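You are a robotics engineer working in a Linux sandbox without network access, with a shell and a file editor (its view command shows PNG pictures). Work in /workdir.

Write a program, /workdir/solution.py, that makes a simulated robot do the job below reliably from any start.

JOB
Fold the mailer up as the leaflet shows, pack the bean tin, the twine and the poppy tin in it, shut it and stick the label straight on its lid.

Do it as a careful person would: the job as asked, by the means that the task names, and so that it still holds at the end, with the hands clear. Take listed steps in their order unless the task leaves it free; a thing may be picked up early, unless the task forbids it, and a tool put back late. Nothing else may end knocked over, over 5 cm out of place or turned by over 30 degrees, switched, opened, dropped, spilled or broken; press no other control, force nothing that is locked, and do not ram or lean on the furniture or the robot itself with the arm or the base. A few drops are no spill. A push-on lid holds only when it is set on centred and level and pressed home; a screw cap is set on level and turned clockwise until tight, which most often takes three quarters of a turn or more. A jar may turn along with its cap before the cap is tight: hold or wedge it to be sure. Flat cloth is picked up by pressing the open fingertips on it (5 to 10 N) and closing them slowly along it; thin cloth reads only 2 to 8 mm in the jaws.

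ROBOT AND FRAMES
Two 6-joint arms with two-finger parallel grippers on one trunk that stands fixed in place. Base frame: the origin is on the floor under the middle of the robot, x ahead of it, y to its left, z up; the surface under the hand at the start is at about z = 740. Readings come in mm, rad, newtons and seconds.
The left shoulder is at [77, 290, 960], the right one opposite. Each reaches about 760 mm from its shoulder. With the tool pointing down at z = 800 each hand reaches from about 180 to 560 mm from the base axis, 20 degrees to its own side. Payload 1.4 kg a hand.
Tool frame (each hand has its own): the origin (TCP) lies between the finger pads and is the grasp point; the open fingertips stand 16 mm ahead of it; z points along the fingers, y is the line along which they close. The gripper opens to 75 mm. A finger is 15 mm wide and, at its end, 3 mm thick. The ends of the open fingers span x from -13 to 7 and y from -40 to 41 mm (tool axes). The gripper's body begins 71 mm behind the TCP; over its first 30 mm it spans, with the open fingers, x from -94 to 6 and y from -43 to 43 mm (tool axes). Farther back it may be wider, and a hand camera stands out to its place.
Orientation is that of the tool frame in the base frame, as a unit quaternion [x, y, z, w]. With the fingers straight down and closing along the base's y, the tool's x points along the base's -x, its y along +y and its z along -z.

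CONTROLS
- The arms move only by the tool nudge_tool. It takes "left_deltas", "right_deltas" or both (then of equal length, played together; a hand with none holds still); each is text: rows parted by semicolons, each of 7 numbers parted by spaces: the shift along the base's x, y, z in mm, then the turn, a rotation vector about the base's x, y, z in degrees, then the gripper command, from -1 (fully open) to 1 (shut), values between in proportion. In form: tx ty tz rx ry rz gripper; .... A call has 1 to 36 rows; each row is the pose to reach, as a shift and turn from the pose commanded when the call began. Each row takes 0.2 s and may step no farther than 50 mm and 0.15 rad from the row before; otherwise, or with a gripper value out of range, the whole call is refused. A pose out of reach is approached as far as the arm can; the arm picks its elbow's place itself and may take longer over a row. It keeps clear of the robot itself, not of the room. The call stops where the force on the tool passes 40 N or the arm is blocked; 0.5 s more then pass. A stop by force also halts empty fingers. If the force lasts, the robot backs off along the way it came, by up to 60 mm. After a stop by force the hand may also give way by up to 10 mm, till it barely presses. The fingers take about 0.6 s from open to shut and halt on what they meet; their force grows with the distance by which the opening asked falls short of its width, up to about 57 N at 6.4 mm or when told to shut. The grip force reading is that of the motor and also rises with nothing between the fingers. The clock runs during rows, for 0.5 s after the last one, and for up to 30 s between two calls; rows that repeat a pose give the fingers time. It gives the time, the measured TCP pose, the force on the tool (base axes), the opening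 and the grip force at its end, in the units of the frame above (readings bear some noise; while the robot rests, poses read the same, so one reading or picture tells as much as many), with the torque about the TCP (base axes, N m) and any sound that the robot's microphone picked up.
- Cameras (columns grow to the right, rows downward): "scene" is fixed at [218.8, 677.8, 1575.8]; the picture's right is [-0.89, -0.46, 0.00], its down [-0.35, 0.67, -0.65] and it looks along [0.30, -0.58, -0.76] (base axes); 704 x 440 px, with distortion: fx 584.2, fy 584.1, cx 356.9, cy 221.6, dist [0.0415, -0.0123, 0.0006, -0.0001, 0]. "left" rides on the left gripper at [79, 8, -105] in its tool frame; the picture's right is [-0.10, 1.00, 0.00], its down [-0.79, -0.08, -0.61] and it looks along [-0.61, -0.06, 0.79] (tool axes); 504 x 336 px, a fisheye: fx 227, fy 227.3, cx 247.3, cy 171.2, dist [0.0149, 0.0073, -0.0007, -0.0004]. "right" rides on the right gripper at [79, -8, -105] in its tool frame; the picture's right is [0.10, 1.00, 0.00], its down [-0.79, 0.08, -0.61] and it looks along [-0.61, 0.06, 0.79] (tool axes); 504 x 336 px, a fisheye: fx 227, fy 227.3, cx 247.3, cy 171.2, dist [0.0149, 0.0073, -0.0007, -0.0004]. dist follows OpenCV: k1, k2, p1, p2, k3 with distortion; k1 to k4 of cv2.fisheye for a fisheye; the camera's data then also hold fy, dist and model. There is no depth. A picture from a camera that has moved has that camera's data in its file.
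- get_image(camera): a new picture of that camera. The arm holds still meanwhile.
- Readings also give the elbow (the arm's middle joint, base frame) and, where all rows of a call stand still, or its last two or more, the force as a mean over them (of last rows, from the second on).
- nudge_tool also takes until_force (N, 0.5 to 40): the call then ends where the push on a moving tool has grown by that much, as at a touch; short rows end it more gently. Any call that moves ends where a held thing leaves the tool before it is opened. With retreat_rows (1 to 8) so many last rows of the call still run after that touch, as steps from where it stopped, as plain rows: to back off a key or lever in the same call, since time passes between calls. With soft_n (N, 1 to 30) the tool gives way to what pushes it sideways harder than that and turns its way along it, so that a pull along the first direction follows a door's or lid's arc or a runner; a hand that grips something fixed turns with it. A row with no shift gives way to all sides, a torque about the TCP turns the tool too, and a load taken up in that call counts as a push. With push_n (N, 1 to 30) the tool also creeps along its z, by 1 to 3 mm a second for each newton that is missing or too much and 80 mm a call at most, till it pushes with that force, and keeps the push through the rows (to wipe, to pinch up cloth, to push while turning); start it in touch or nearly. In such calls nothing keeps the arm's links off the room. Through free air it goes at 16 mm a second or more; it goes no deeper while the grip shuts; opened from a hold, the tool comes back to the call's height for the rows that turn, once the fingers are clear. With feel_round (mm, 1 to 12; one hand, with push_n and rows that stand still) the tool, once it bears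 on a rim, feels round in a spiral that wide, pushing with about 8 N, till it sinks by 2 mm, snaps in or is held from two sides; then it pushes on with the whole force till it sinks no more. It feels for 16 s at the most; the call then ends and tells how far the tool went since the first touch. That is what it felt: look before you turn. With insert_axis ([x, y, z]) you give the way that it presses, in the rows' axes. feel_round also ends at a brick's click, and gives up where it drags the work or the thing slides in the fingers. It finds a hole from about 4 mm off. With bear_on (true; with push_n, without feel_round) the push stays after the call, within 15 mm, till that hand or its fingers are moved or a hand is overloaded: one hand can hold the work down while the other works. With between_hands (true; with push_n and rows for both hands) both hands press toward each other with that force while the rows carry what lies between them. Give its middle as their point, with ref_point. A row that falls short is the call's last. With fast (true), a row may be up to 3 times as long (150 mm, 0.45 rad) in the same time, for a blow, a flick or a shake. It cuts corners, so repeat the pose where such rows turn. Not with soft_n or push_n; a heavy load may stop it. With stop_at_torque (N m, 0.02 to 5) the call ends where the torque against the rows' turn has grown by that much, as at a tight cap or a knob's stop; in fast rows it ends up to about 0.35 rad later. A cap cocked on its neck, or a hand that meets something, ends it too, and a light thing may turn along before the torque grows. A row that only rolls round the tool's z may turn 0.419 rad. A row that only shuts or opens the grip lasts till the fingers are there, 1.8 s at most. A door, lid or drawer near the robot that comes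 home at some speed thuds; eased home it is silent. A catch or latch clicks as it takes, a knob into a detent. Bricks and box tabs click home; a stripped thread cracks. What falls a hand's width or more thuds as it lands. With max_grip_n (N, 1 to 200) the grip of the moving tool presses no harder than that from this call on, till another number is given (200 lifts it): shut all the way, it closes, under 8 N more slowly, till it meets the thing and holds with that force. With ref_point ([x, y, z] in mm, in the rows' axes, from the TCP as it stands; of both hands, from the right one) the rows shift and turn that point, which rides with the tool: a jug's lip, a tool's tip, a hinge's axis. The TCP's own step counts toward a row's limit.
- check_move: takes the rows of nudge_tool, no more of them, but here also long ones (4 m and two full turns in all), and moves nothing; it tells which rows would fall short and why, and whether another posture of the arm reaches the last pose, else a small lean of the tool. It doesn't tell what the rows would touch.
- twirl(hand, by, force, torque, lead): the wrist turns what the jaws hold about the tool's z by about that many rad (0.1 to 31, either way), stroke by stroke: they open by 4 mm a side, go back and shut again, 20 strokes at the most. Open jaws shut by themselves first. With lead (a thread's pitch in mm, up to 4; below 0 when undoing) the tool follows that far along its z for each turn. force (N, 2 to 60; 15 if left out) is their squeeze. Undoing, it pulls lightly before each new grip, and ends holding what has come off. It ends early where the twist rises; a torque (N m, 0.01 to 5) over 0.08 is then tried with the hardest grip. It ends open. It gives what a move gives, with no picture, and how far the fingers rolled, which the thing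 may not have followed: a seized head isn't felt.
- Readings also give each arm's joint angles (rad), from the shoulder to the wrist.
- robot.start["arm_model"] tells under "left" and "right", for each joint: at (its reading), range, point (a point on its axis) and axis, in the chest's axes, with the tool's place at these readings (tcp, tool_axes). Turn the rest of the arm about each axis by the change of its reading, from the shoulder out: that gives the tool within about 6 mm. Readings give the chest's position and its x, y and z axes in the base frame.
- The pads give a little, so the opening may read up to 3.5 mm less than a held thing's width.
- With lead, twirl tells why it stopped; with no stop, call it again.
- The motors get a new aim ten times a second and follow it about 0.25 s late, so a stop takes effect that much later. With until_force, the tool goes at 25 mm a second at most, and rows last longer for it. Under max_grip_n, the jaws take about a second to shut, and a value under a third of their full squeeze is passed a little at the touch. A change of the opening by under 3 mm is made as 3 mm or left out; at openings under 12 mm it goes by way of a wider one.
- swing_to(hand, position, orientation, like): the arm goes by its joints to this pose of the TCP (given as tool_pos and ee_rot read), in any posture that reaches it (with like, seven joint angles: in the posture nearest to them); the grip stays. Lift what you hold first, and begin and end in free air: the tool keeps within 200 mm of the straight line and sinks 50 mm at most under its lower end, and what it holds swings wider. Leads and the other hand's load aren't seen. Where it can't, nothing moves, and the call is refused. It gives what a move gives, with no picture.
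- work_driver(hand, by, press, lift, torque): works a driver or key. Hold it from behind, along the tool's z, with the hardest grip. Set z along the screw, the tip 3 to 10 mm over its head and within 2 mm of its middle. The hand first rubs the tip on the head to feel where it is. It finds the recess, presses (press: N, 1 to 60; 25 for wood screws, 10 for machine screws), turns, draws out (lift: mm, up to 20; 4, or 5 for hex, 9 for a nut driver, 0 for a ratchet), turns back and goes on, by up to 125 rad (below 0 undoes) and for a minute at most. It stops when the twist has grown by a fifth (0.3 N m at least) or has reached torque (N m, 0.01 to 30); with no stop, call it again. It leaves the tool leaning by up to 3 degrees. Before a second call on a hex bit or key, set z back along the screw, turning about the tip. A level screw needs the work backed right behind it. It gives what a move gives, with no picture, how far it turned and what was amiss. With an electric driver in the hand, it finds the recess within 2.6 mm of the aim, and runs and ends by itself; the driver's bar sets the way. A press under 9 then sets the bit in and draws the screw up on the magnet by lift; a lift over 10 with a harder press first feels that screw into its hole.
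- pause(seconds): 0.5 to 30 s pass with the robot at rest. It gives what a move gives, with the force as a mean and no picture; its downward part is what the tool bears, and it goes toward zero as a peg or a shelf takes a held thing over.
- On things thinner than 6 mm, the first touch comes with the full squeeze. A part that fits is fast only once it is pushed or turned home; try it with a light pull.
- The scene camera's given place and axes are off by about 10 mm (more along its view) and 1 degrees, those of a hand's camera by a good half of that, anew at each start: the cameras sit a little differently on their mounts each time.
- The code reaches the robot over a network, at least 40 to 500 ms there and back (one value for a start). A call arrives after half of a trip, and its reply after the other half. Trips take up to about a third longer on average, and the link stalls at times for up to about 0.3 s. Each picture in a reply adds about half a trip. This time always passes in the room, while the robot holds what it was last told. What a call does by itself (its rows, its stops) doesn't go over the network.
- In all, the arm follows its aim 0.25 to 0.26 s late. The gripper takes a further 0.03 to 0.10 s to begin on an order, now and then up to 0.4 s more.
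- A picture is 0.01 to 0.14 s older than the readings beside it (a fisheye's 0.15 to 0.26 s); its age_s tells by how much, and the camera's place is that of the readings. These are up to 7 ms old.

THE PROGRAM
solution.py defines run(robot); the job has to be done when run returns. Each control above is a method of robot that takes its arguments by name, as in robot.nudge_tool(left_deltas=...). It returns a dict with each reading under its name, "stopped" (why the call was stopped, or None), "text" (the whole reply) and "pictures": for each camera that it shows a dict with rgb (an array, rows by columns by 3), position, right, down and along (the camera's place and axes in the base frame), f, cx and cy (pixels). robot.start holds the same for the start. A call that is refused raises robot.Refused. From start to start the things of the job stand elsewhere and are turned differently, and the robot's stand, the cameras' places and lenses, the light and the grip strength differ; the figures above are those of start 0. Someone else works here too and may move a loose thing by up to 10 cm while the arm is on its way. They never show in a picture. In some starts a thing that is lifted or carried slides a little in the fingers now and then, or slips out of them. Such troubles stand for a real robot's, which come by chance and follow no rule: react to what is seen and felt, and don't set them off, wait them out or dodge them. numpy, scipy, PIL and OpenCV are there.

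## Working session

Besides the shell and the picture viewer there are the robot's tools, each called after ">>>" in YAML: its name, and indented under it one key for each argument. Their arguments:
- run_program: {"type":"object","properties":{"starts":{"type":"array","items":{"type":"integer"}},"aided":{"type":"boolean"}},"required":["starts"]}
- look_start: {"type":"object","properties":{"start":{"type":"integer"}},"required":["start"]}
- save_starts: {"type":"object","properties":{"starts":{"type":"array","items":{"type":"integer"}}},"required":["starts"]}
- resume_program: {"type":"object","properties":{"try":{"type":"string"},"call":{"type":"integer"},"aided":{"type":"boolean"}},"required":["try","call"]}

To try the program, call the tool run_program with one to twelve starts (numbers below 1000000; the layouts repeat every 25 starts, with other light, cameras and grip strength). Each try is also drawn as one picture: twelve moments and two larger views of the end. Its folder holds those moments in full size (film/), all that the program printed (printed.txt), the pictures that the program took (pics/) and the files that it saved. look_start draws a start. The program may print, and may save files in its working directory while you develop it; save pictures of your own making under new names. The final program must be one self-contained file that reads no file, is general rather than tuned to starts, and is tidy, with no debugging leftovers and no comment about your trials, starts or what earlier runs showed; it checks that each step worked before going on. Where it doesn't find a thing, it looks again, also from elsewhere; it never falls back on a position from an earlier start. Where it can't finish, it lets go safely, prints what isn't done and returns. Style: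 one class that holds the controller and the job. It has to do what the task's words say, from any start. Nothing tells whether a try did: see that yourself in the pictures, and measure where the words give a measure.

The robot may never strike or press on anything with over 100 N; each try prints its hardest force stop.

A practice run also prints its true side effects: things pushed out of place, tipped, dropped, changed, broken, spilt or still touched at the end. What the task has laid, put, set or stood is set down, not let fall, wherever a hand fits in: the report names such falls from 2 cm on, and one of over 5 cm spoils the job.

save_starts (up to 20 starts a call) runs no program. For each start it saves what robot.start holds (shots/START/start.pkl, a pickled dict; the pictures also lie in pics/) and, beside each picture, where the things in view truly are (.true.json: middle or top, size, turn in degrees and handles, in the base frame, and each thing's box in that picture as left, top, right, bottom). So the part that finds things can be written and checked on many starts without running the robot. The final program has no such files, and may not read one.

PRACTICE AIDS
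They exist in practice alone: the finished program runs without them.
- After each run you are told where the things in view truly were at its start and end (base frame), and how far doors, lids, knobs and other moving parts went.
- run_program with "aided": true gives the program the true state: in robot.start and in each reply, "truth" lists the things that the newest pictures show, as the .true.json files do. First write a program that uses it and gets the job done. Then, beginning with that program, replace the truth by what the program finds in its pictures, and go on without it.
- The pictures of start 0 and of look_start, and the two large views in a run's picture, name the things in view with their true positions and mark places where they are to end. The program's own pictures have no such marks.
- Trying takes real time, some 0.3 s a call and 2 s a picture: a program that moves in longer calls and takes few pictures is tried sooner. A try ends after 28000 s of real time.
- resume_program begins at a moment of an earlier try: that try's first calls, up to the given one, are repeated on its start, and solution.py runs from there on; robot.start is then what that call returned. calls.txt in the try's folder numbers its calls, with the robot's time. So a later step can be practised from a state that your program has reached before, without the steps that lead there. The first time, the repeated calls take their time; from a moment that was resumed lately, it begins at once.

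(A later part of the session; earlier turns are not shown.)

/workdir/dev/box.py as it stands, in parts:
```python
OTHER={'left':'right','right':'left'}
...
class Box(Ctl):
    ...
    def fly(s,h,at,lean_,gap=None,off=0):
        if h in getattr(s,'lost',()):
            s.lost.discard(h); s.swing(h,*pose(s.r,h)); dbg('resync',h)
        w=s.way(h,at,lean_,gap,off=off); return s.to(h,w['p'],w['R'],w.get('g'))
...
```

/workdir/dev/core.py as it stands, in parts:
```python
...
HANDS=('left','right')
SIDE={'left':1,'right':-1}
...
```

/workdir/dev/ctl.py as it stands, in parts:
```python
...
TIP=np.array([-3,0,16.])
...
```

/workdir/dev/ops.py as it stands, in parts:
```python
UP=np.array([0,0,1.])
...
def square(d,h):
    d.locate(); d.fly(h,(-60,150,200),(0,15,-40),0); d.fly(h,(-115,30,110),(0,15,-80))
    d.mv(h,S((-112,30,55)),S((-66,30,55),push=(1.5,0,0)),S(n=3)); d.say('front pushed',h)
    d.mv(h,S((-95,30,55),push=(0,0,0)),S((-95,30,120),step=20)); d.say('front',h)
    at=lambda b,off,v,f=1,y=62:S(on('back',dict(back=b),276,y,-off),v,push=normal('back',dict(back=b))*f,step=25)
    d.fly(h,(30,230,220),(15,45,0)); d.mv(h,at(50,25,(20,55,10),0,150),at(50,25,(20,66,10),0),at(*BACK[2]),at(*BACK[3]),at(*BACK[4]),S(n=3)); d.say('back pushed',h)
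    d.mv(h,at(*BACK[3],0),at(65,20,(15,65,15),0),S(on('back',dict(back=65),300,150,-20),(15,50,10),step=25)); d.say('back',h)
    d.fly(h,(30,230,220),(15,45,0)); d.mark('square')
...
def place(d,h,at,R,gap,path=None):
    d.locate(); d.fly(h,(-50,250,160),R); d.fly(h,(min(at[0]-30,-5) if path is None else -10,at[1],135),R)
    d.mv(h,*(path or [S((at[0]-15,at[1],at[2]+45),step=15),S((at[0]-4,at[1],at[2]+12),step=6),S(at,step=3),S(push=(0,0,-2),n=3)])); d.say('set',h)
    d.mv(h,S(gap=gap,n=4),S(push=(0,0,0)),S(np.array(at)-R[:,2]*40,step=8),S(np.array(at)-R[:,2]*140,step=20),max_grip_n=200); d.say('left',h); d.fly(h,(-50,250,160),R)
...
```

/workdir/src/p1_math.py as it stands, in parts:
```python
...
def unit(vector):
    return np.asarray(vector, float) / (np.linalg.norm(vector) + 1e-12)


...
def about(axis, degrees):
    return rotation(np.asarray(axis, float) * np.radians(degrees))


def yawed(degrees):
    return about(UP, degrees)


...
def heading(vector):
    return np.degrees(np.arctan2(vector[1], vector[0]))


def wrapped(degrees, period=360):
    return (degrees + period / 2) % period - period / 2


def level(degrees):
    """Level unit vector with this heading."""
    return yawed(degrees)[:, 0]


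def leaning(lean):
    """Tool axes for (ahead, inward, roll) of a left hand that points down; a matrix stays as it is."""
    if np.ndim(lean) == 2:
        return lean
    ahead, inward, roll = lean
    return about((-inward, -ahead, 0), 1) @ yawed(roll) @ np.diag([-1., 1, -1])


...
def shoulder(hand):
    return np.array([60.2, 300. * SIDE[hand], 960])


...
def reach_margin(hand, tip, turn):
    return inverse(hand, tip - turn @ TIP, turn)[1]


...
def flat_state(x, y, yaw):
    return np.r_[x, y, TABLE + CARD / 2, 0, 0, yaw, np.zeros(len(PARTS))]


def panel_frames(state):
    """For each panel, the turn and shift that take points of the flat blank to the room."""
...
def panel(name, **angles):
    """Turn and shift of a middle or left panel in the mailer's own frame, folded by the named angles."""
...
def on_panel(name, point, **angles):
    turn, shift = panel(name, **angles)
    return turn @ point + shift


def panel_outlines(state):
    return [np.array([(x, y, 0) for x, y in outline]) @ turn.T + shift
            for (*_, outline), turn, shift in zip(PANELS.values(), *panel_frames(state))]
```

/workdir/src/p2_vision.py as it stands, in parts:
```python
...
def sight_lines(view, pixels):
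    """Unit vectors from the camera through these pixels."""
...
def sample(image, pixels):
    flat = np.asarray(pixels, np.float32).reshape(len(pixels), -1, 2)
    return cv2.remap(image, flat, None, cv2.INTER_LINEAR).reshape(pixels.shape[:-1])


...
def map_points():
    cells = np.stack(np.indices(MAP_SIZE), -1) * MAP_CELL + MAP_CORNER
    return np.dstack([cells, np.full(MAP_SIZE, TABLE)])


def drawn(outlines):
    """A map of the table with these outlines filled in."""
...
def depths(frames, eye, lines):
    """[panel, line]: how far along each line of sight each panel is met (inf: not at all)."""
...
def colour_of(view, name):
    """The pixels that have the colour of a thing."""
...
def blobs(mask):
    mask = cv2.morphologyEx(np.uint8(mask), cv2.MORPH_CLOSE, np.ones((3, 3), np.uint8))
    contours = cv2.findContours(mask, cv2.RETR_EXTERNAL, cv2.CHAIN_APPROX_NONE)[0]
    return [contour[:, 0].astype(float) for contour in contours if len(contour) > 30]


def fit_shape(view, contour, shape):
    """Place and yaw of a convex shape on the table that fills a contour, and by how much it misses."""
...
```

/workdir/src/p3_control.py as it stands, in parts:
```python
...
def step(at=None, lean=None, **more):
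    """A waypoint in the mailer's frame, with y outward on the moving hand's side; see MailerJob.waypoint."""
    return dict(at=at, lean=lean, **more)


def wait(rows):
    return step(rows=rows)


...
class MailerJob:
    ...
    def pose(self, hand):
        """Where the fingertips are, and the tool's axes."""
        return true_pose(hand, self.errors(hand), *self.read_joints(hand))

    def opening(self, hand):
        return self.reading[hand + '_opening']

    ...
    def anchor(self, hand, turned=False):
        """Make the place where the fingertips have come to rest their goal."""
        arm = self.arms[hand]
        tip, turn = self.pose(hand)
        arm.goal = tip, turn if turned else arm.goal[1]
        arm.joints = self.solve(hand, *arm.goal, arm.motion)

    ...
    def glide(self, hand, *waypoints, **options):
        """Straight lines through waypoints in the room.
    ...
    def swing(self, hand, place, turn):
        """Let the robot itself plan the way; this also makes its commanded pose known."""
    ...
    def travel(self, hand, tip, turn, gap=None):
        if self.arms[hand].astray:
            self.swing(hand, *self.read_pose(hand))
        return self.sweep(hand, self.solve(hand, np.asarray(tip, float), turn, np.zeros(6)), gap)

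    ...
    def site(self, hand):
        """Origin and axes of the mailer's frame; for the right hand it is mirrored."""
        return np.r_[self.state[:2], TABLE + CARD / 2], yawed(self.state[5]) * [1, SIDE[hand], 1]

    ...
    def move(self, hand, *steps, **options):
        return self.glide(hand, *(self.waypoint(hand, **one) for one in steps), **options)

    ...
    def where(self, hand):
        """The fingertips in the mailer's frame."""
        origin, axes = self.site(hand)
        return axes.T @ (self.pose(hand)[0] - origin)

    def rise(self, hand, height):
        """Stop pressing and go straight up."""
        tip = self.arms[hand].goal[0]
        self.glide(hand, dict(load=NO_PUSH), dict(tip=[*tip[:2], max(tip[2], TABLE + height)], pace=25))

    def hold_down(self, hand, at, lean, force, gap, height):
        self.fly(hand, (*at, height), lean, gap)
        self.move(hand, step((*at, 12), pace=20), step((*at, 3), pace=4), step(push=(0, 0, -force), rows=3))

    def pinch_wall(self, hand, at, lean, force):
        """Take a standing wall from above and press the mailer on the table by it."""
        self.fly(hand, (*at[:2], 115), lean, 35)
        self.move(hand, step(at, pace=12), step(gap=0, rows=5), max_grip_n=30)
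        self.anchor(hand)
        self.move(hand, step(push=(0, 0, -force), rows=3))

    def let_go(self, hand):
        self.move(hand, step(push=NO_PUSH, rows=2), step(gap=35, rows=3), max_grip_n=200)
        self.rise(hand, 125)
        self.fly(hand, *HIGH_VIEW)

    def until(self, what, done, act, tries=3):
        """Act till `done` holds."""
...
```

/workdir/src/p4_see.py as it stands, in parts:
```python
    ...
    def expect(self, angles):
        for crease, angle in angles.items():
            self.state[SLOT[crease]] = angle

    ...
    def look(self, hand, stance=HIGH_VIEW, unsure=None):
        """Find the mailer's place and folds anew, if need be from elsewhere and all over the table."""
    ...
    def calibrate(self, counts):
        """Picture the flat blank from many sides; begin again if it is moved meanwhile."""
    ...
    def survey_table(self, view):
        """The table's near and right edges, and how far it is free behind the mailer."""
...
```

```bash
cd /workdir/src && cat > p5_goods.py <<'E'
    # ------------------------------------------------------------ finding the goods and the label

    def spot(self, view, name):
        """The best match for a thing in a picture, or None."""
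        mask = colour_of(view, name) & (view.usable > 0)
        if name == 'twine':
            rows, columns = np.nonzero(mask)
            card = np.zeros(mask.shape, np.uint8)
            lines = sight_lines(view, np.c_[columns, rows])
            card[rows, columns] = np.isfinite(depths(panel_frames(self.state), view.eye, lines)).any(0)
            mask &= cv2.dilate(card, np.ones((9, 9), np.uint8)) == 0
        fits = []
        for contour in blobs(mask):
            fit = fit_shape(view, contour, GOODS.get(name, LABEL))
            x, y, _ = fit.place
            sides = (150, 580) if name == 'label' else (self.table.right, 330)
            if self.table.near - 30 < x < self.table.far + 70 and sides[0] < y < sides[1] and (x < self.table.far or y < -200):
                fits.append(fit)
        return min(fits, key=lambda fit: fit.miss, default=None)

    def search(self, name):
        """Look for a thing with the scene camera, then from above its side of the table."""
        hand = 'left' if name == 'label' else 'right'
        best = None
        for x, y in ((0, 0), (380, 340), (500, 300), (300, 400), (430, 170)):
            if x:
                self.travel(hand, [x, y * SIDE[hand], 1010], leaning((5, 0, 0)), FULL_GAP)
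            seen = self.spot(self.see(hand if x else 'scene'), name)
            best = min(filter(None, (best, seen)), key=lambda fit: fit.miss, default=None)
            if best and best.miss < 3.5:
                break
        if not best or best.miss > 14:
            raise RuntimeError(f'the {name} is not found')
        self.things[name] = best
        return best

    def footprint(self, name, margin=0):
        thing, shape = self.things[name], GOODS.get(name, FEEDER)
        corners = cv2.convexHull(np.float32(shape[:, :2]))[:, 0]
        corners = corners * (1 + margin / np.abs(corners).max(0))
        return corners @ yawed(thing.yaw)[:2, :2].T + thing.place[:2]

    def distance_map(self, without, outlines=()):
        """For each place on the table, the distance to the mailer, the other goods and these outlines."""
        taken = drawn([*panel_outlines(self.state), *outlines,
                       *(self.footprint(name) for name in self.things if name != without)])
        return cv2.distanceTransform(1 - taken, cv2.DIST_L2, 5) * MAP_CELL

    # ------------------------------------------------------------ handling the goods

    def grasp(self, name, pitches):
        """Tool axes for taking a thing across its width, or None if it is out of reach or hemmed in."""
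        thing = self.things[name]
        others = [np.float32(self.footprint(other)) for other in self.things if other != name]
        others += [np.float32(outline[:, :2]) for outline in panel_outlines(self.state) if outline[:, 2].max() > TABLE + 25]
        for pitch in pitches:
            choices = []
            for yaw in range(-105, 106, 15) if name == 'twine' else (thing.yaw - 180, thing.yaw, thing.yaw + 180):
                turn = yawed(yaw) @ leaning((pitch, 0, 0))
                tip = thing.place + 4 * UP
                margin = min(reach_margin('right', tip - turn[:, 2] * back, turn) for back in (0, 110))
                room = min((-cv2.pointPolygonTest(other, (tip + turn[:, 1] * k)[:2].tolist(), True)
                            for other in others for k in (-37, 37)), default=99)
                corners = tip + (HAND_CORNERS - TIP) @ turn.T
                if margin > 0.04 and room > 5 and corners[:, 0].min() > TRUNK_FRONT + 10:
                    choices.append((min(margin, 0.4) + min(room, 30) / 100, yaw, turn))
            if choices:
                return max(choices)[2]
        return None

    def drag_pose(self, name):
        """Tool axes with which the shut fingertips reach the top of a thing."""
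        tip = self.things[name].place + 8 * UP
        for pitch in range(10, 72, 4):
            turn = yawed(heading(tip - shoulder('right'))) @ leaning((pitch, 0, 90))
            if reach_margin('right', tip, turn) > 0.1:
                break
        return turn

    def hover(self, name, pitches):
        """Stand over a thing till the hand's camera confirms its place; gives the grasp, if there is one."""
        for _ in range(5):
            before, grasp = self.things[name], self.grasp(name, pitches)
            turn = self.drag_pose(name) if grasp is None else grasp
            self.travel('right', before.place + 25 * UP - 100 * turn[:, 2], turn, FULL_GAP)
            seen = self.spot(self.see('right'), name)
            if seen is None or seen.miss > 8:
                self.rise('right', 220)
                self.search(name)
                continue
            self.things[name] = seen
            if np.linalg.norm(seen.place - before.place) < 12 and (name == 'twine' or abs(wrapped(seen.yaw - before.yaw, 180)) < 12):
                return self.grasp(name, pitches)
        raise RuntimeError(f'the {name} does not show clearly')

    def free_place(self, name, outlines, cost):
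        """The best place within easy reach where a thing is clear of all else."""
        points = map_points()
        x, y = points[..., 0], points[..., 1]
        reach = np.linalg.norm(points[..., :2] - shoulder('right')[:2], axis=-1)
        allowed = ((reach > 250) & (reach < 540) & (y < -60) & (y > self.table.right + 40)
                   & (x > max(self.table.near + 45, 290)) & (x < self.table.far - 50))
        crowding = np.maximum(0, 48 - self.distance_map(name, outlines))
        return points.reshape(-1, 3)[np.where(allowed, cost(points) + 30 * crowding, np.inf).argmin()]

    def draw_nearer(self, name):
        """Slide a thing to a free place nearer by with the fingertips on its top."""
        start, turn = self.things[name].place, self.drag_pose(name)
        free = self.distance_map(name)

        def cost(points):
            passing = [sample(free, ((start + (points - start) * part)[..., :2] - MAP_CORNER)[..., ::-1] / MAP_CELL)
                       for part in (0.3, 0.5, 0.75)]
            return (np.linalg.norm(points - [430, -320, TABLE], axis=-1) + 0.5 * np.linalg.norm(points - start, axis=-1)
                    + 6 * np.maximum(0, 40 - np.min(passing, axis=0)))

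        goal, top = self.free_place(name, [], cost), GOODS[name][:, 2].max() * UP
        touch = level(heading(start - shoulder('right'))) * (-14 if name == 'twine' else 0) + top
        self.travel('right', start + touch + 25 * UP - 45 * turn[:, 2], turn, 0)
        self.glide('right', dict(tip=start + touch + 12 * UP), dict(tip=start + touch, pace=4), dict(load=-9 * UP, rows=3),
                   dict(load=3 * unit(goal - start) - 9 * UP), dict(tip=goal + touch), dict(load=NO_PUSH, rows=2),
                   dict(tip=goal + touch + 70 * UP, pace=20))
        self.things[name].place = goal

    def holding(self):
        return 40 < self.opening('right') < 60

    def pick(self, name, pitches):
        """Take a thing by its sides and lift it; gives the tool's axes in the grasp."""
        for _ in range(7):
            turn = self.hover(name, pitches)
            if turn is None:
                self.draw_nearer(name)
                continue
            tip = self.things[name].place + 4 * UP
            self.glide('right', dict(tip=tip + 45 * UP, turn=turn, pace=20), dict(tip=tip + 22 * UP, pace=6), {})
            drift = (self.pose('right')[0] - self.arms['right'].goal[0]) * [0.6, 0.6, 0]
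            self.glide('right', dict(tip=tip - drift, pace=4), dict(gap=0, rows=6), max_grip_n=22)
            if self.holding():
                self.glide('right', dict(tip=tip + 32 * UP))
            if self.holding():
                return turn
            self.glide('right', dict(gap=FULL_GAP, rows=4), dict(tip=tip + 60 * UP), max_grip_n=200)
        raise RuntimeError(f'the {name} cannot be picked up')

    def clear_away(self, outlines):
        """Set the goods that lie within these outlines down beside them."""
        zone = drawn(outlines)
        for _ in range(7):
            in_the_way = [name for name in GOODS if (drawn([self.footprint(name, 4)]) & zone).any()]
            if not in_the_way:
                return
            name = min(in_the_way, key=lambda one: np.linalg.norm(self.things[one].place - shoulder('right')))
            turn = self.pick(name, (12, 20, 28))
            goal = self.free_place(name, outlines, lambda points: np.linalg.norm(points - [560, -380, TABLE], axis=-1))
            turn = yawed(-heading(turn[:, 2])) @ turn
            self.travel('right', goal + 36 * UP, turn)
            if self.holding():
                self.glide('right', dict(tip=goal + 12 * UP, pace=6), dict(tip=goal + 2 * UP, pace=3), dict(load=-2 * UP, rows=2))
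                self.things[name] = Record(place=goal, yaw=0)
            lost = not self.holding()
            self.glide('right', dict(gap=68, rows=4), dict(load=NO_PUSH), dict(tip=goal + 60 * UP, pace=15), max_grip_n=200)
            if lost:
                self.rise('right', 220)
                self.search(name)
        raise RuntimeError('the goods cannot be cleared away')

E
cat > p6_fold.py <<'E'
    # ------------------------------------------------------------ making room

    def prepare(self):
        """Calibrate, find everything, clear the goods away and bring the blank before the robot."""
        self.swing('right', ASIDE['right'] - 16 * UP, leaning((0, 0, 0)))
        self.survey_table(self.calibrate({'right': 12}))
        for name in (*GOODS, 'label'):
            self.search(name)
        self.feeder_side = self.footprint('label')[:, 1].min()
        self.work_x, self.work_y = min(400, self.table.far - 328), np.clip(self.feeder_side - 285, -80, 0)
        first_x = max(self.work_x, self.table.near + 152)
        swept = [np.vstack(panel_outlines(self.state + (flat_state(first_x, self.work_y, 0) - self.state) * part))
                 for part in ()]
        for start, end in ((self.state, flat_state(first_x, self.work_y, 0)),
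                           (flat_state(first_x, self.work_y, 0), flat_state(400, self.work_y, 0))):
            swept += [outline for state in np.linspace(start, end, 12) for outline in panel_outlines(state)]
        swept += [np.array(HAND_ROOM) + [x, self.work_y] for x in (self.work_x, 400)]
        self.travel('left', [270, 430, 985], leaning((0, 0, 0)))
        self.clear_away(swept)
        self.rise('right', 150)
        self.look('right', LOW_VIEW)
        self.bring(first_x, self.work_y, LOW_VIEW)
        self.calibrate({'right': 12, 'left': 22})
        self.fly('left', *HIGH_VIEW)

    def bring(self, x, y, stance):
        """Slide the unfolded mailer to a place, square to the robot."""
        def there():
            return np.hypot(self.angle('x') - x, self.angle('y') - y) < 9 and abs(wrapped(self.angle('yaw'))) < 3

        def drag(_):
            self.hold_down('right', (-5, 25), (14, 8, 0), 9, 70, 90)
            self.carry('right', x, y, 0, 9)
            self.rise('right', 110)
            self.look('right', stance)

        self.until('the mailer cannot be brought into place', there, drag, 5)

    def carry(self, hand, x, y, yaw, press):
        """Move the mailer along with the hand that is on it."""
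        tip, turn = self.arms[hand].goal
        spin = np.clip(wrapped(yaw - self.angle('yaw')), -40, 40)
        goal = np.r_[x, y, self.angle('z')] + yawed(spin) @ (tip - self.state[:3])
        self.glide(hand, dict(load=(0.35 * unit(goal - tip) - UP) * press, rows=2),
                   dict(tip=goal, turn=yawed(spin) @ turn, pace=12), dict(load=-press * UP, rows=2))
        self.expect(dict(x=x, y=y, yaw=self.angle('yaw') + spin))

    # ------------------------------------------------------------ breaking the creases

    def prise(self, hand, edge, inward, lean, top, length, spare):
        """Turn a flat panel up with one finger outside its free edge and the other pressing on its crease."""
        inward, edge, upright = np.r_[inward, 0.], np.r_[edge, 0.], leaning(lean)
        axis = np.cross(UP, inward)

        def load(angle, arm, force, moment=0):
            push = -force * unit(UP - 0.3 * about(axis, angle) @ upright[:, 2])
            return dict(push=push, twist=np.cross(about(axis, angle) @ inward * arm / 1000, push) + axis * moment)

        middle = edge + inward * (FULL_GAP / 2 - spare)
        self.fly(hand, middle + 70 * UP, about(axis, -3.3) @ upright, FULL_GAP)
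        self.move(hand, step(middle + 22 * UP), step(middle + 12 * UP, pace=4))
        middle -= 0.5 * (self.where(hand) - middle) * [1, 1, 0]
        self.move(hand, step(middle - 3 * UP, pace=3))
        self.anchor(hand)
        self.move(hand, step(**load(0, 0, 10), rows=2), step(**load(0, 22, 20), rows=3), step(gap=45, rows=2), max_grip_n=14)
        closing = self.site(hand)[1].T @ self.pose(hand)[1][:, 1]
        tilt, gap = -np.degrees(np.arcsin(closing[2] * np.sign(closing @ inward))), self.opening(hand)
        self.anchor(hand, turned=True)
        arm = max(gap, length) - gap / 2
        foot = self.where(hand) + about(axis, tilt) @ inward * arm

        def turned(angle, **more):
            return step(foot - about(axis, angle) @ inward * arm, about(axis, angle) @ upright, **more)

        self.move(hand, turned(tilt, **load(tilt, 0.8 * arm, 20), rows=2, gap=max(0, gap - 15)),
                  *(turned(angle, **load(angle, arm, 20 - angle / 11, 0.15), rows=3 if angle == 3 else 1)
                    for angle in (3, *np.linspace(8, top, int(top / 5)))), wait(2), max_grip_n=12)
        self.move(hand, step(gap=FULL_GAP), max_grip_n=200)
        self.move(hand, step(push=NO_PUSH, rows=2), step(turned(top)['at'] + 25 * UP),
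                  step(foot - inward * arm + 110 * UP, upright, pace=25))

    def break_crease(self, hand, crease, edge, inward, lean, top, length):
        def act(attempt):
            self.prise(hand, edge, inward, lean, top, length, (7, 9, 5, 8, 6)[attempt])
            self.look(hand, LOW_VIEW, {crease: (-4, 40), **({'base': (0, 28)} if crease == 'back' else {})})

        self.until(f'the {crease} crease is not broken', lambda: self.angle(crease) > 9, act, 5)

    def break_creases(self):
        """Lift the edges off the table a little, so that a finger can get under them."""
        self.look('right', LOW_VIEW)
        self.break_crease('right', 'front', (-134.3, 30), (1, 0), (0, 20, -90), 48, 73)
        for hand in ('right', 'left'):
            self.fly(OTHER[hand], *HIGH_VIEW)
            self.break_crease(hand, hand + ' inner', (0, STRIP_END), (0, -1), (10, 0, 0), 50, 70.5)
        self.fly('left', *HIGH_VIEW)
        self.bring(min(self.angle('x'), 400), self.work_y, LOW_VIEW)
        self.break_crease('right', 'back', (131.4, 123), (-1, 0), (0, -5, -90), 62, 70)

    # ------------------------------------------------------------ front and back walls

    def behind_back_wall(self, angle, radius, off, lean, push=1., slide=0., y=62):
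        """The step that puts the fingertips behind the back wall or the lid, this far from the bottom crease."""
        turn, shift = panel('back', back=angle)
        return step(turn @ [WALL_X + radius, y, -off] + shift, lean, push=turn @ [-slide, 0, push], pace=20)

    def reach_behind_lid(self, hand):
        """Bring the fingertips behind the tuck flap; gives the angle at which they stand."""
        if self.angle('back') < 50:
            self.fly(hand, (200, 250, 150), (25, 45, 0), 0)
            self.move(hand, step((262, 135, 62), (30, 62, 0), pace=25), step((270, 110, 42), (30, 65, 0)), step((274, 62, 38)))
            return 0
        self.fly(hand, (30, 230, 220), (15, 45, 0), 0)
        self.move(hand, self.behind_back_wall(50, 215, 25, (20, 55, 10), 0, y=150),
                  self.behind_back_wall(50, 215, 25, (20, 66, 10), 0))
        return 50

    def fold_back_wall(self, attempt):
        """Card springs back by half, so the wall is pressed nearly flat on the base."""
        hand, behind = 'right', self.behind_back_wall
        start = self.reach_behind_lid(hand)
        self.move(hand, *(one for angle, off, lean in BACK_SWEEP if angle > start for one in (behind(angle, 215, off, lean), wait(2))))
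        self.move(hand, *(one for values in BACK_PRESS for one in (behind(*values), wait(3))))
        self.move(hand, behind(*BACK_PRESS[-1][:4], BACK_PRESS[-1][4] + 2 * attempt), wait(5 + 5 * attempt))
        self.move(hand, *(behind(*values) for values in BACK_RELEASE), step((120, 170, 260), (15, 45, 0), pace=25))
        self.expect(dict(back=86, base=0))
        self.look(hand, HIGH_VIEW, {'back': (0, 100), 'lid': (-10, 30)})

    def fold_front_wall(self, attempt):
        """Hook the wall with one finger and press it nearly flat on the base."""
        hand, y, lean = 'right', -35, (0, 15, -80)

        def hooked(angle, share=1.):
            gap = np.interp(angle, [90, 130], [FULL_GAP, 32])
            at = (on_panel('front', [-134.3, y, 0], front=angle) - 18 * UP if angle < 80
                  else on_panel('front', [-116.3, y, -1.5], front=angle))
            push = (panel('front', front=angle)[0][:, 2] * np.interp(angle, [130, 172], [2.8, 11])
                    + [np.interp(angle, [40, 80], [3, 0]), 0, 0])
            return step(at, (np.interp(angle, [75, 135], [0, 12]), *lean[1:]), gap=gap, finger=-gap / 2, push=share * push)

        start = self.angle('front') if self.angle('front') > 40 else 0
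        self.fly(hand, (-60, 150, 200), (0, 15, -40), FULL_GAP)
        if start:
            self.fly(hand, (-135, y, 110), lean, finger=-37.5)
            self.move(hand, step((-135, y, 45), finger=-37.5))
        else:
            self.fly(hand, (-143, y, 70), lean, finger=-37.5)
            self.move(hand, step((-143, y, 15), finger=-37.5), step((-143, y, 5), finger=-37.5, pace=4), wait(2),
                      step((-131, y, 5), finger=-37.5, push=(4, 0, 0), rows=4), wait(2))
        self.move(hand, *(one for angle in (30, 45, 60, 75, 95, 115, 135, 150, 162, 172) if angle > start - 15
                          for one in (hooked(angle), wait(3))))
        self.move(hand, hooked(172, 1.15 + 0.15 * attempt), wait(34))
        self.move(hand, hooked(162, 0.3), *({**hooked(angle, 0), 'gap': 32, 'finger': 0} for angle in (135, 115, 95, 80)),
                  step((-80, y, 110), pace=20))
        self.fly(hand, (-60, 150, 200), (0, 15, -40))
        self.expect({'front': 81, 'left front_ear': -21, 'right front_ear': -21})
        self.look(hand, HIGH_VIEW, {'front': (0, 100)})

    def hold_by_strip(self, hand, y, force):
        """Hold the mailer down by the strip on this hand's side."""
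        self.fly(hand, (-30, 215, 150), (10, 15, 0), 52)
        self.hold_down(hand, (-6, y), (np.interp(y, [146, 198], [15, 8]), np.interp(y, [146, 198], [20, 12]), 0), force, 52, 100)
        self.expect({'base': 0, hand + ' inner': 0 if y > INNER_Y else self.angle(hand + ' inner')})

    def release_strip(self, hand):
        self.rise(hand, 100)
        self.expect({hand + ' inner': max(15, self.angle(hand + ' inner'))})
        self.fly(hand, *HIGH_VIEW)

    def raise_back_wall(self):
        self.hold_by_strip('left', 198, 18)
        self.look('right', HIGH_VIEW, {'back': (0, 40)})
        self.until('the back wall does not stand', lambda: self.angle('back') > 81, self.fold_back_wall)

    def raise_front_wall(self):
        if self.angle('x') < 385:
            self.carry('left', 395, self.work_y, 0, 12)
            self.move('left', step(push=(0, 0, -18), rows=2))
            self.look('right')
        self.until('the front wall does not stand', lambda: self.angle('front') > 77, self.fold_front_wall)

    # ------------------------------------------------------------ ears

    def fold_ear(self, hand, wall):
        """Sweep an ear round, low down, till it nearly lies on its wall."""
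        ear, sign, stand = wall + '_ear', 1 if wall == 'back' else -1, self.angle(wall)
        first = self.angle(f'{hand} {ear}') if self.angle(f'{hand} {ear}') > 10 else -22
        path = [(first, *EAR_SWEEP[wall][0][1:]), *(one for one in EAR_SWEEP[wall] if one[0] > first)]

        def against(angle, off, lean, push=1.8):
            turn, shift = panel(ear, **{wall: stand, ear: angle})
            radius = WALL_X + np.interp(angle, [30, 120], [16, 26])
            return step(turn @ [sign * radius, 132, -off] + shift, lean, push=turn[:, 2] * push)

        start = against(min(first, 0), path[0][1] + (20 if wall == 'back' else 12), None)['at']
        self.fly(hand, (-30, 220, 170), (10, 20, 0), 0)
        self.fly(hand, start + [0, 70, 50], path[0][2])
        self.move(hand, step(start + [0, 45, 5], pace=15), step(start), wait(2))
        self.move(hand, *(one for values in path for one in (against(*values), wait(3))), wait(8))
        out = against(75, 16, None)['at']
        self.move(hand, *(against(*values, 0) for values in EAR_SWEEP[wall][-2:2:-1]), step(out),
                  step(out - 80 * leaning(EAR_SWEEP[wall][3][2])[:, 2], pace=20),
                  step((-30, 200, 170), (10, 20, EAR_SWEEP[wall][3][2][2]), pace=30))
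        self.expect({f'{hand} {ear}': 88})
        self.look(hand, HIGH_VIEW, {f'{hand} {ear}': (-30, 110), wall: (55, 100)})

    def fold_ears(self):
        for hand in ('right', 'left'):
            self.release_strip('left' if hand == 'right' else 'right')
            self.hold_by_strip(OTHER[hand], 146, 16)
            self.look(hand)
            for wall in ('front', 'back'):
                self.until(f'the {hand} {wall} ear is not in', lambda: self.angle(f'{hand} {wall}_ear') > 70,
                           lambda _: self.fold_ear(hand, wall))

    def square_walls(self, hand='left'):
        """Nudge both walls upright; the side walls only roll over ears that stand square."""
        def nudge_front(attempt):
            self.fly(hand, (-60, 150, 200), (0, 15, -40), 0)
            self.fly(hand, (-115, 30, 110), (0, 15, -80))
            self.move(hand, step((-112, 30, 55)), step((-66 + 3 * attempt, 30, 55), push=(1.5 + attempt, 0, 0)), wait(5),
                      step((-95, 30, 55), push=NO_PUSH), step((-95, 30, 120), pace=20))
            self.fly(hand, (-60, 150, 200), (0, 15, -40))
            self.look(hand, HIGH_VIEW, {'front': (60, 100)})

        def nudge_back(attempt):
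            behind = self.behind_back_wall
            self.reach_behind_lid(hand)
            self.move(hand, *(behind(angle, 215, off, lean, 1 + attempt / 2) for angle, off, lean in BACK_SWEEP[2:5]), wait(3))
            self.move(hand, behind(80, 215, 16, (10, 62, 10), 0), behind(65, 215, 20, (15, 65, 15), 0),
                      behind(65, 239, 20, (15, 50, 10), 0, y=150))
            self.look(hand, HIGH_VIEW, {'back': (60, 100), 'lid': (-10, 30)})

        self.until('the front wall leans out', lambda: self.angle('front') > 85, nudge_front)
        self.until('the back wall leans out', lambda: self.angle('back') > 84, nudge_back)

    # ------------------------------------------------------------ side walls

    def raise_strip(self, hand):
        """Hook the strip by its end and swing it up, which sets the side wall's bottom crease."""
        def swung(angle, lean=None, push=0.):
            return step(on_panel('outer', [ROLL_X, 233, 0], outer=angle), lean, pace=10 if push else 20,
                        push=panel('outer', outer=angle)[0][:, 2] * push - [0, bool(push) and angle < 30, 0])

        self.fly(hand, (ROLL_X, 262, 60), (5, 35, 0), 0)
        self.move(hand, step((ROLL_X, 260, 15)), step((ROLL_X, 258, 3), pace=4), step((ROLL_X, 240, 3), push=(0, -2, 0), rows=4))
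        self.move(hand, *(swung(angle, (5 + angle / 9, 35 - angle / 9, 0), 0.8) for angle in (8, 20, 35, 50, 65, 80, 95, 110)), wait(3))
        self.move(hand, *(swung(angle) for angle in (90, 70, 50)), step((ROLL_X, 230, 90), (10, 55, 0), pace=20))
        self.expect({hand + ' outer': 44, hand + ' inner': 19})

    def roll_strip(self, hand):
        """Iron the strip over the ears with the pad of the outer finger, top crease first."""
        def ironing(outer, top, inner, radius, lean, gap, push, drag=0.5, off=2):
            turn, shift = panel('inner', outer=outer, top=top, inner=inner)
            return step(turn @ [ROLL_X, INNER_Y + radius, -off] + shift, (np.interp(lean, [25, 55], [20, 12]), lean, 0),
                        gap=gap, finger=-gap / 2, push=push * (turn[:, 2] + drag * turn[:, 1]))

        self.move(hand, ironing(43, 1, 25, 15, 55, 10, 0, off=25))
        self.move(hand, *(one for values in ROLL_PATH for one in (ironing(*values), wait(3))))

    def seat_strip(self, hand):
        """Squeeze the rolled wall and pull its inner side down till the tabs click into the base."""
        self.clicks = 0
        for _ in range(4):
            self.move(hand, step((ROLL_X, 95.5, 32), (20, 0, 0), gap=0, push=(0, 0, -3), rows=6), max_grip_n=14)
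            for one, grip in ((step((ROLL_X, 95.5, 28), push=(0, 0, -20), rows=8), 14), (wait(6), 200), (wait(4), 25), (wait(4), 12)):
                if self.clicks < 2:
                    self.move(hand, one, max_grip_n=grip)
            self.move(hand, step(push=NO_PUSH, rows=3), step(gap=30, rows=4), max_grip_n=200)
            if self.clicks:
                break
        self.move(hand, step((ROLL_X - 10, 95.5, 120), pace=20))

    def roll_wall(self, hand):
        def act(_):
            self.fly(hand, (-30, 220, 170), (10, 20, 0), 0)
            if self.angle(hand + ' outer') < 30:
                self.raise_strip(hand)
            self.roll_strip(hand)
            self.seat_strip(hand)
            self.expect({hand + ' outer': 90, hand + ' top': 85, hand + ' inner': 95})
            self.look(hand, HIGH_VIEW, {hand + ' outer': (0, 92)})

        self.until(f'the {hand} wall is not rolled', lambda: self.angle(hand + ' outer') > 82, act)

    def roll_right_wall(self):
        self.release_strip('right')
        self.fly('left', (-30, 220, 170), (10, 20, 0), 15)
        self.hold_down('left', (-14, 28), (20, 17, 0), 12, 15, 125)
        self.look('right')
        self.roll_wall('right')
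        self.rise('left', 130)
        self.fly('left', *HIGH_VIEW)

    def roll_left_wall(self):
        self.look('right')
        self.fly('right', (-30, 200, 170), (10, 20, 0))
        self.pinch_wall('right', (-15, 95.5, 45), (20, 0, 0), 12)
        self.carry('right', 392, min(self.work_y, self.feeder_side - 360), 0, 2)
        self.move('right', step(push=(0, 0, -12), rows=3))
        self.look('left')
        self.roll_wall('left')
        self.carry('right', 390, -30, 0, 2)
        self.let_go('right')

E
cat > p3a_tables.py <<'E'
# ---------------------------------------------------------------- paths of the fingertips

# What the right hand passes low over, beside the blank.
HAND_ROOM = [(-140, 0), (-140, -185), (-65, -185), (-65, -292), (65, -292), (65, -200), (270, -200), (330, -100), (330, 0)]
# Back wall: (angle, distance behind the card, lean), then (angle, radius, distance, lean, push, drag to the crease).
BACK_SWEEP = ((20, 27, (30, 65, 0)), (40, 25, (25, 68, 10)), (60, 20, (15, 68, 15)), (80, 16, (10, 62, 10)),
              (100, 13, (8, 50, 0)), (120, 7, (0, 35, 0)))
BACK_PRESS = ((130, 170, 7, (-5, 25, 0), 1, 1), (135, 120, 6, (-6, 22, 0), 1.4, 1.4), (136, 80, 6, (-6, 22, 0), 2.2, 2.2),
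              (138, 58, 5, (-6, 22, 0), 3, 2), (152, 58, 4, (-3, 18, 0), 5), (165, 58, 3, (0, 12, 0), 7),
              (172, 58, 2, (0, 12, 0), 10))
BACK_RELEASE = ((165, 58, 3, (0, 12, 0), 2), (138, 70, 8, (-6, 22, 0), 0), (120, 130, 10, (-8, 35, 0), 0),
                (100, 200, 16, (5, 50, 0), 0), (80, 230, 25, (10, 55, 0), 0))
# Ears: (angle, distance behind the card, lean).
EAR_SWEEP = {'front': ((0, 6, (20, 15, -90)), (30, 9, (20, 30, -90)), (60, 11, (12, 40, -85)), (90, 10, (8, 42, -80)),
                       (120, 9, (6, 42, -80)), (145, 8, (5, 38, -80)), (160, 8, (5, 30, -80))),
             'back': ((0, 10, (0, 45, 10)), (30, 8, (0, 47, 25)), (60, 7, (10, 45, 35)), (90, 6, (20, 45, 40)),
                      (120, 4, (25, 48, 40)), (145, 5, (30, 45, 40)), (160, 5, (35, 42, 40)))}
# Side walls: (outer, top and inner crease, radius on the inner wall, lean, gap, push, drag).
ROLL_X = -12
ROLL_PATH = ((65, 5, 28, 15, 55, 30, 0.5, 0), (88, 8, 30, 15, 55, 60, 1, 0), (90, 20, 32, 15, 55, 70, 4),
             (90, 40, 34, 15, 55, 70, 5), (90, 60, 36, 17, 55, 70, 5), (90, 78, 40, 23, 48, 65, 4),
             (90, 84, 55, 31, 32, 48, 3), (90, 88, 70, 39, 14, 33, 2), (90, 88, 82, 45, 3, 22, 1))


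E
cat > p9_end.py <<'E'
    # ------------------------------------------------------------ the job

    def stages(self):
        return [('making room', self.prepare), ('breaking the creases', self.break_creases),
                ('the back wall', self.raise_back_wall), ('the front wall', self.raise_front_wall),
                ('the ears', self.fold_ears), ('squaring the walls', self.square_walls),
                ('the right wall', self.roll_right_wall), ('the left wall', self.roll_left_wall)]

    def withdraw(self):
        """Open both hands and take them up and away."""
        for hand in HANDS:
            try:
                self.glide(hand, dict(load=NO_PUSH, rows=2), dict(gap=max(self.opening(hand), 40), rows=4), max_grip_n=200)
                self.rise(hand, 200)
            except (RuntimeError, self.robot.Refused) as trouble:
                print(f'The {hand} hand could not withdraw: {trouble}')

    def work(self):
        stages = self.stages()
        try:
            while stages:
                stages[0][1]()
                del stages[0]
        except (RuntimeError, self.robot.Refused) as trouble:
            print(f'Stopped: {trouble}. Not done: {", ".join(name for name, _ in stages)}.')
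            self.withdraw()


def run(robot):
    MailerJob(robot).work()
E
```

```text
(no output)
```

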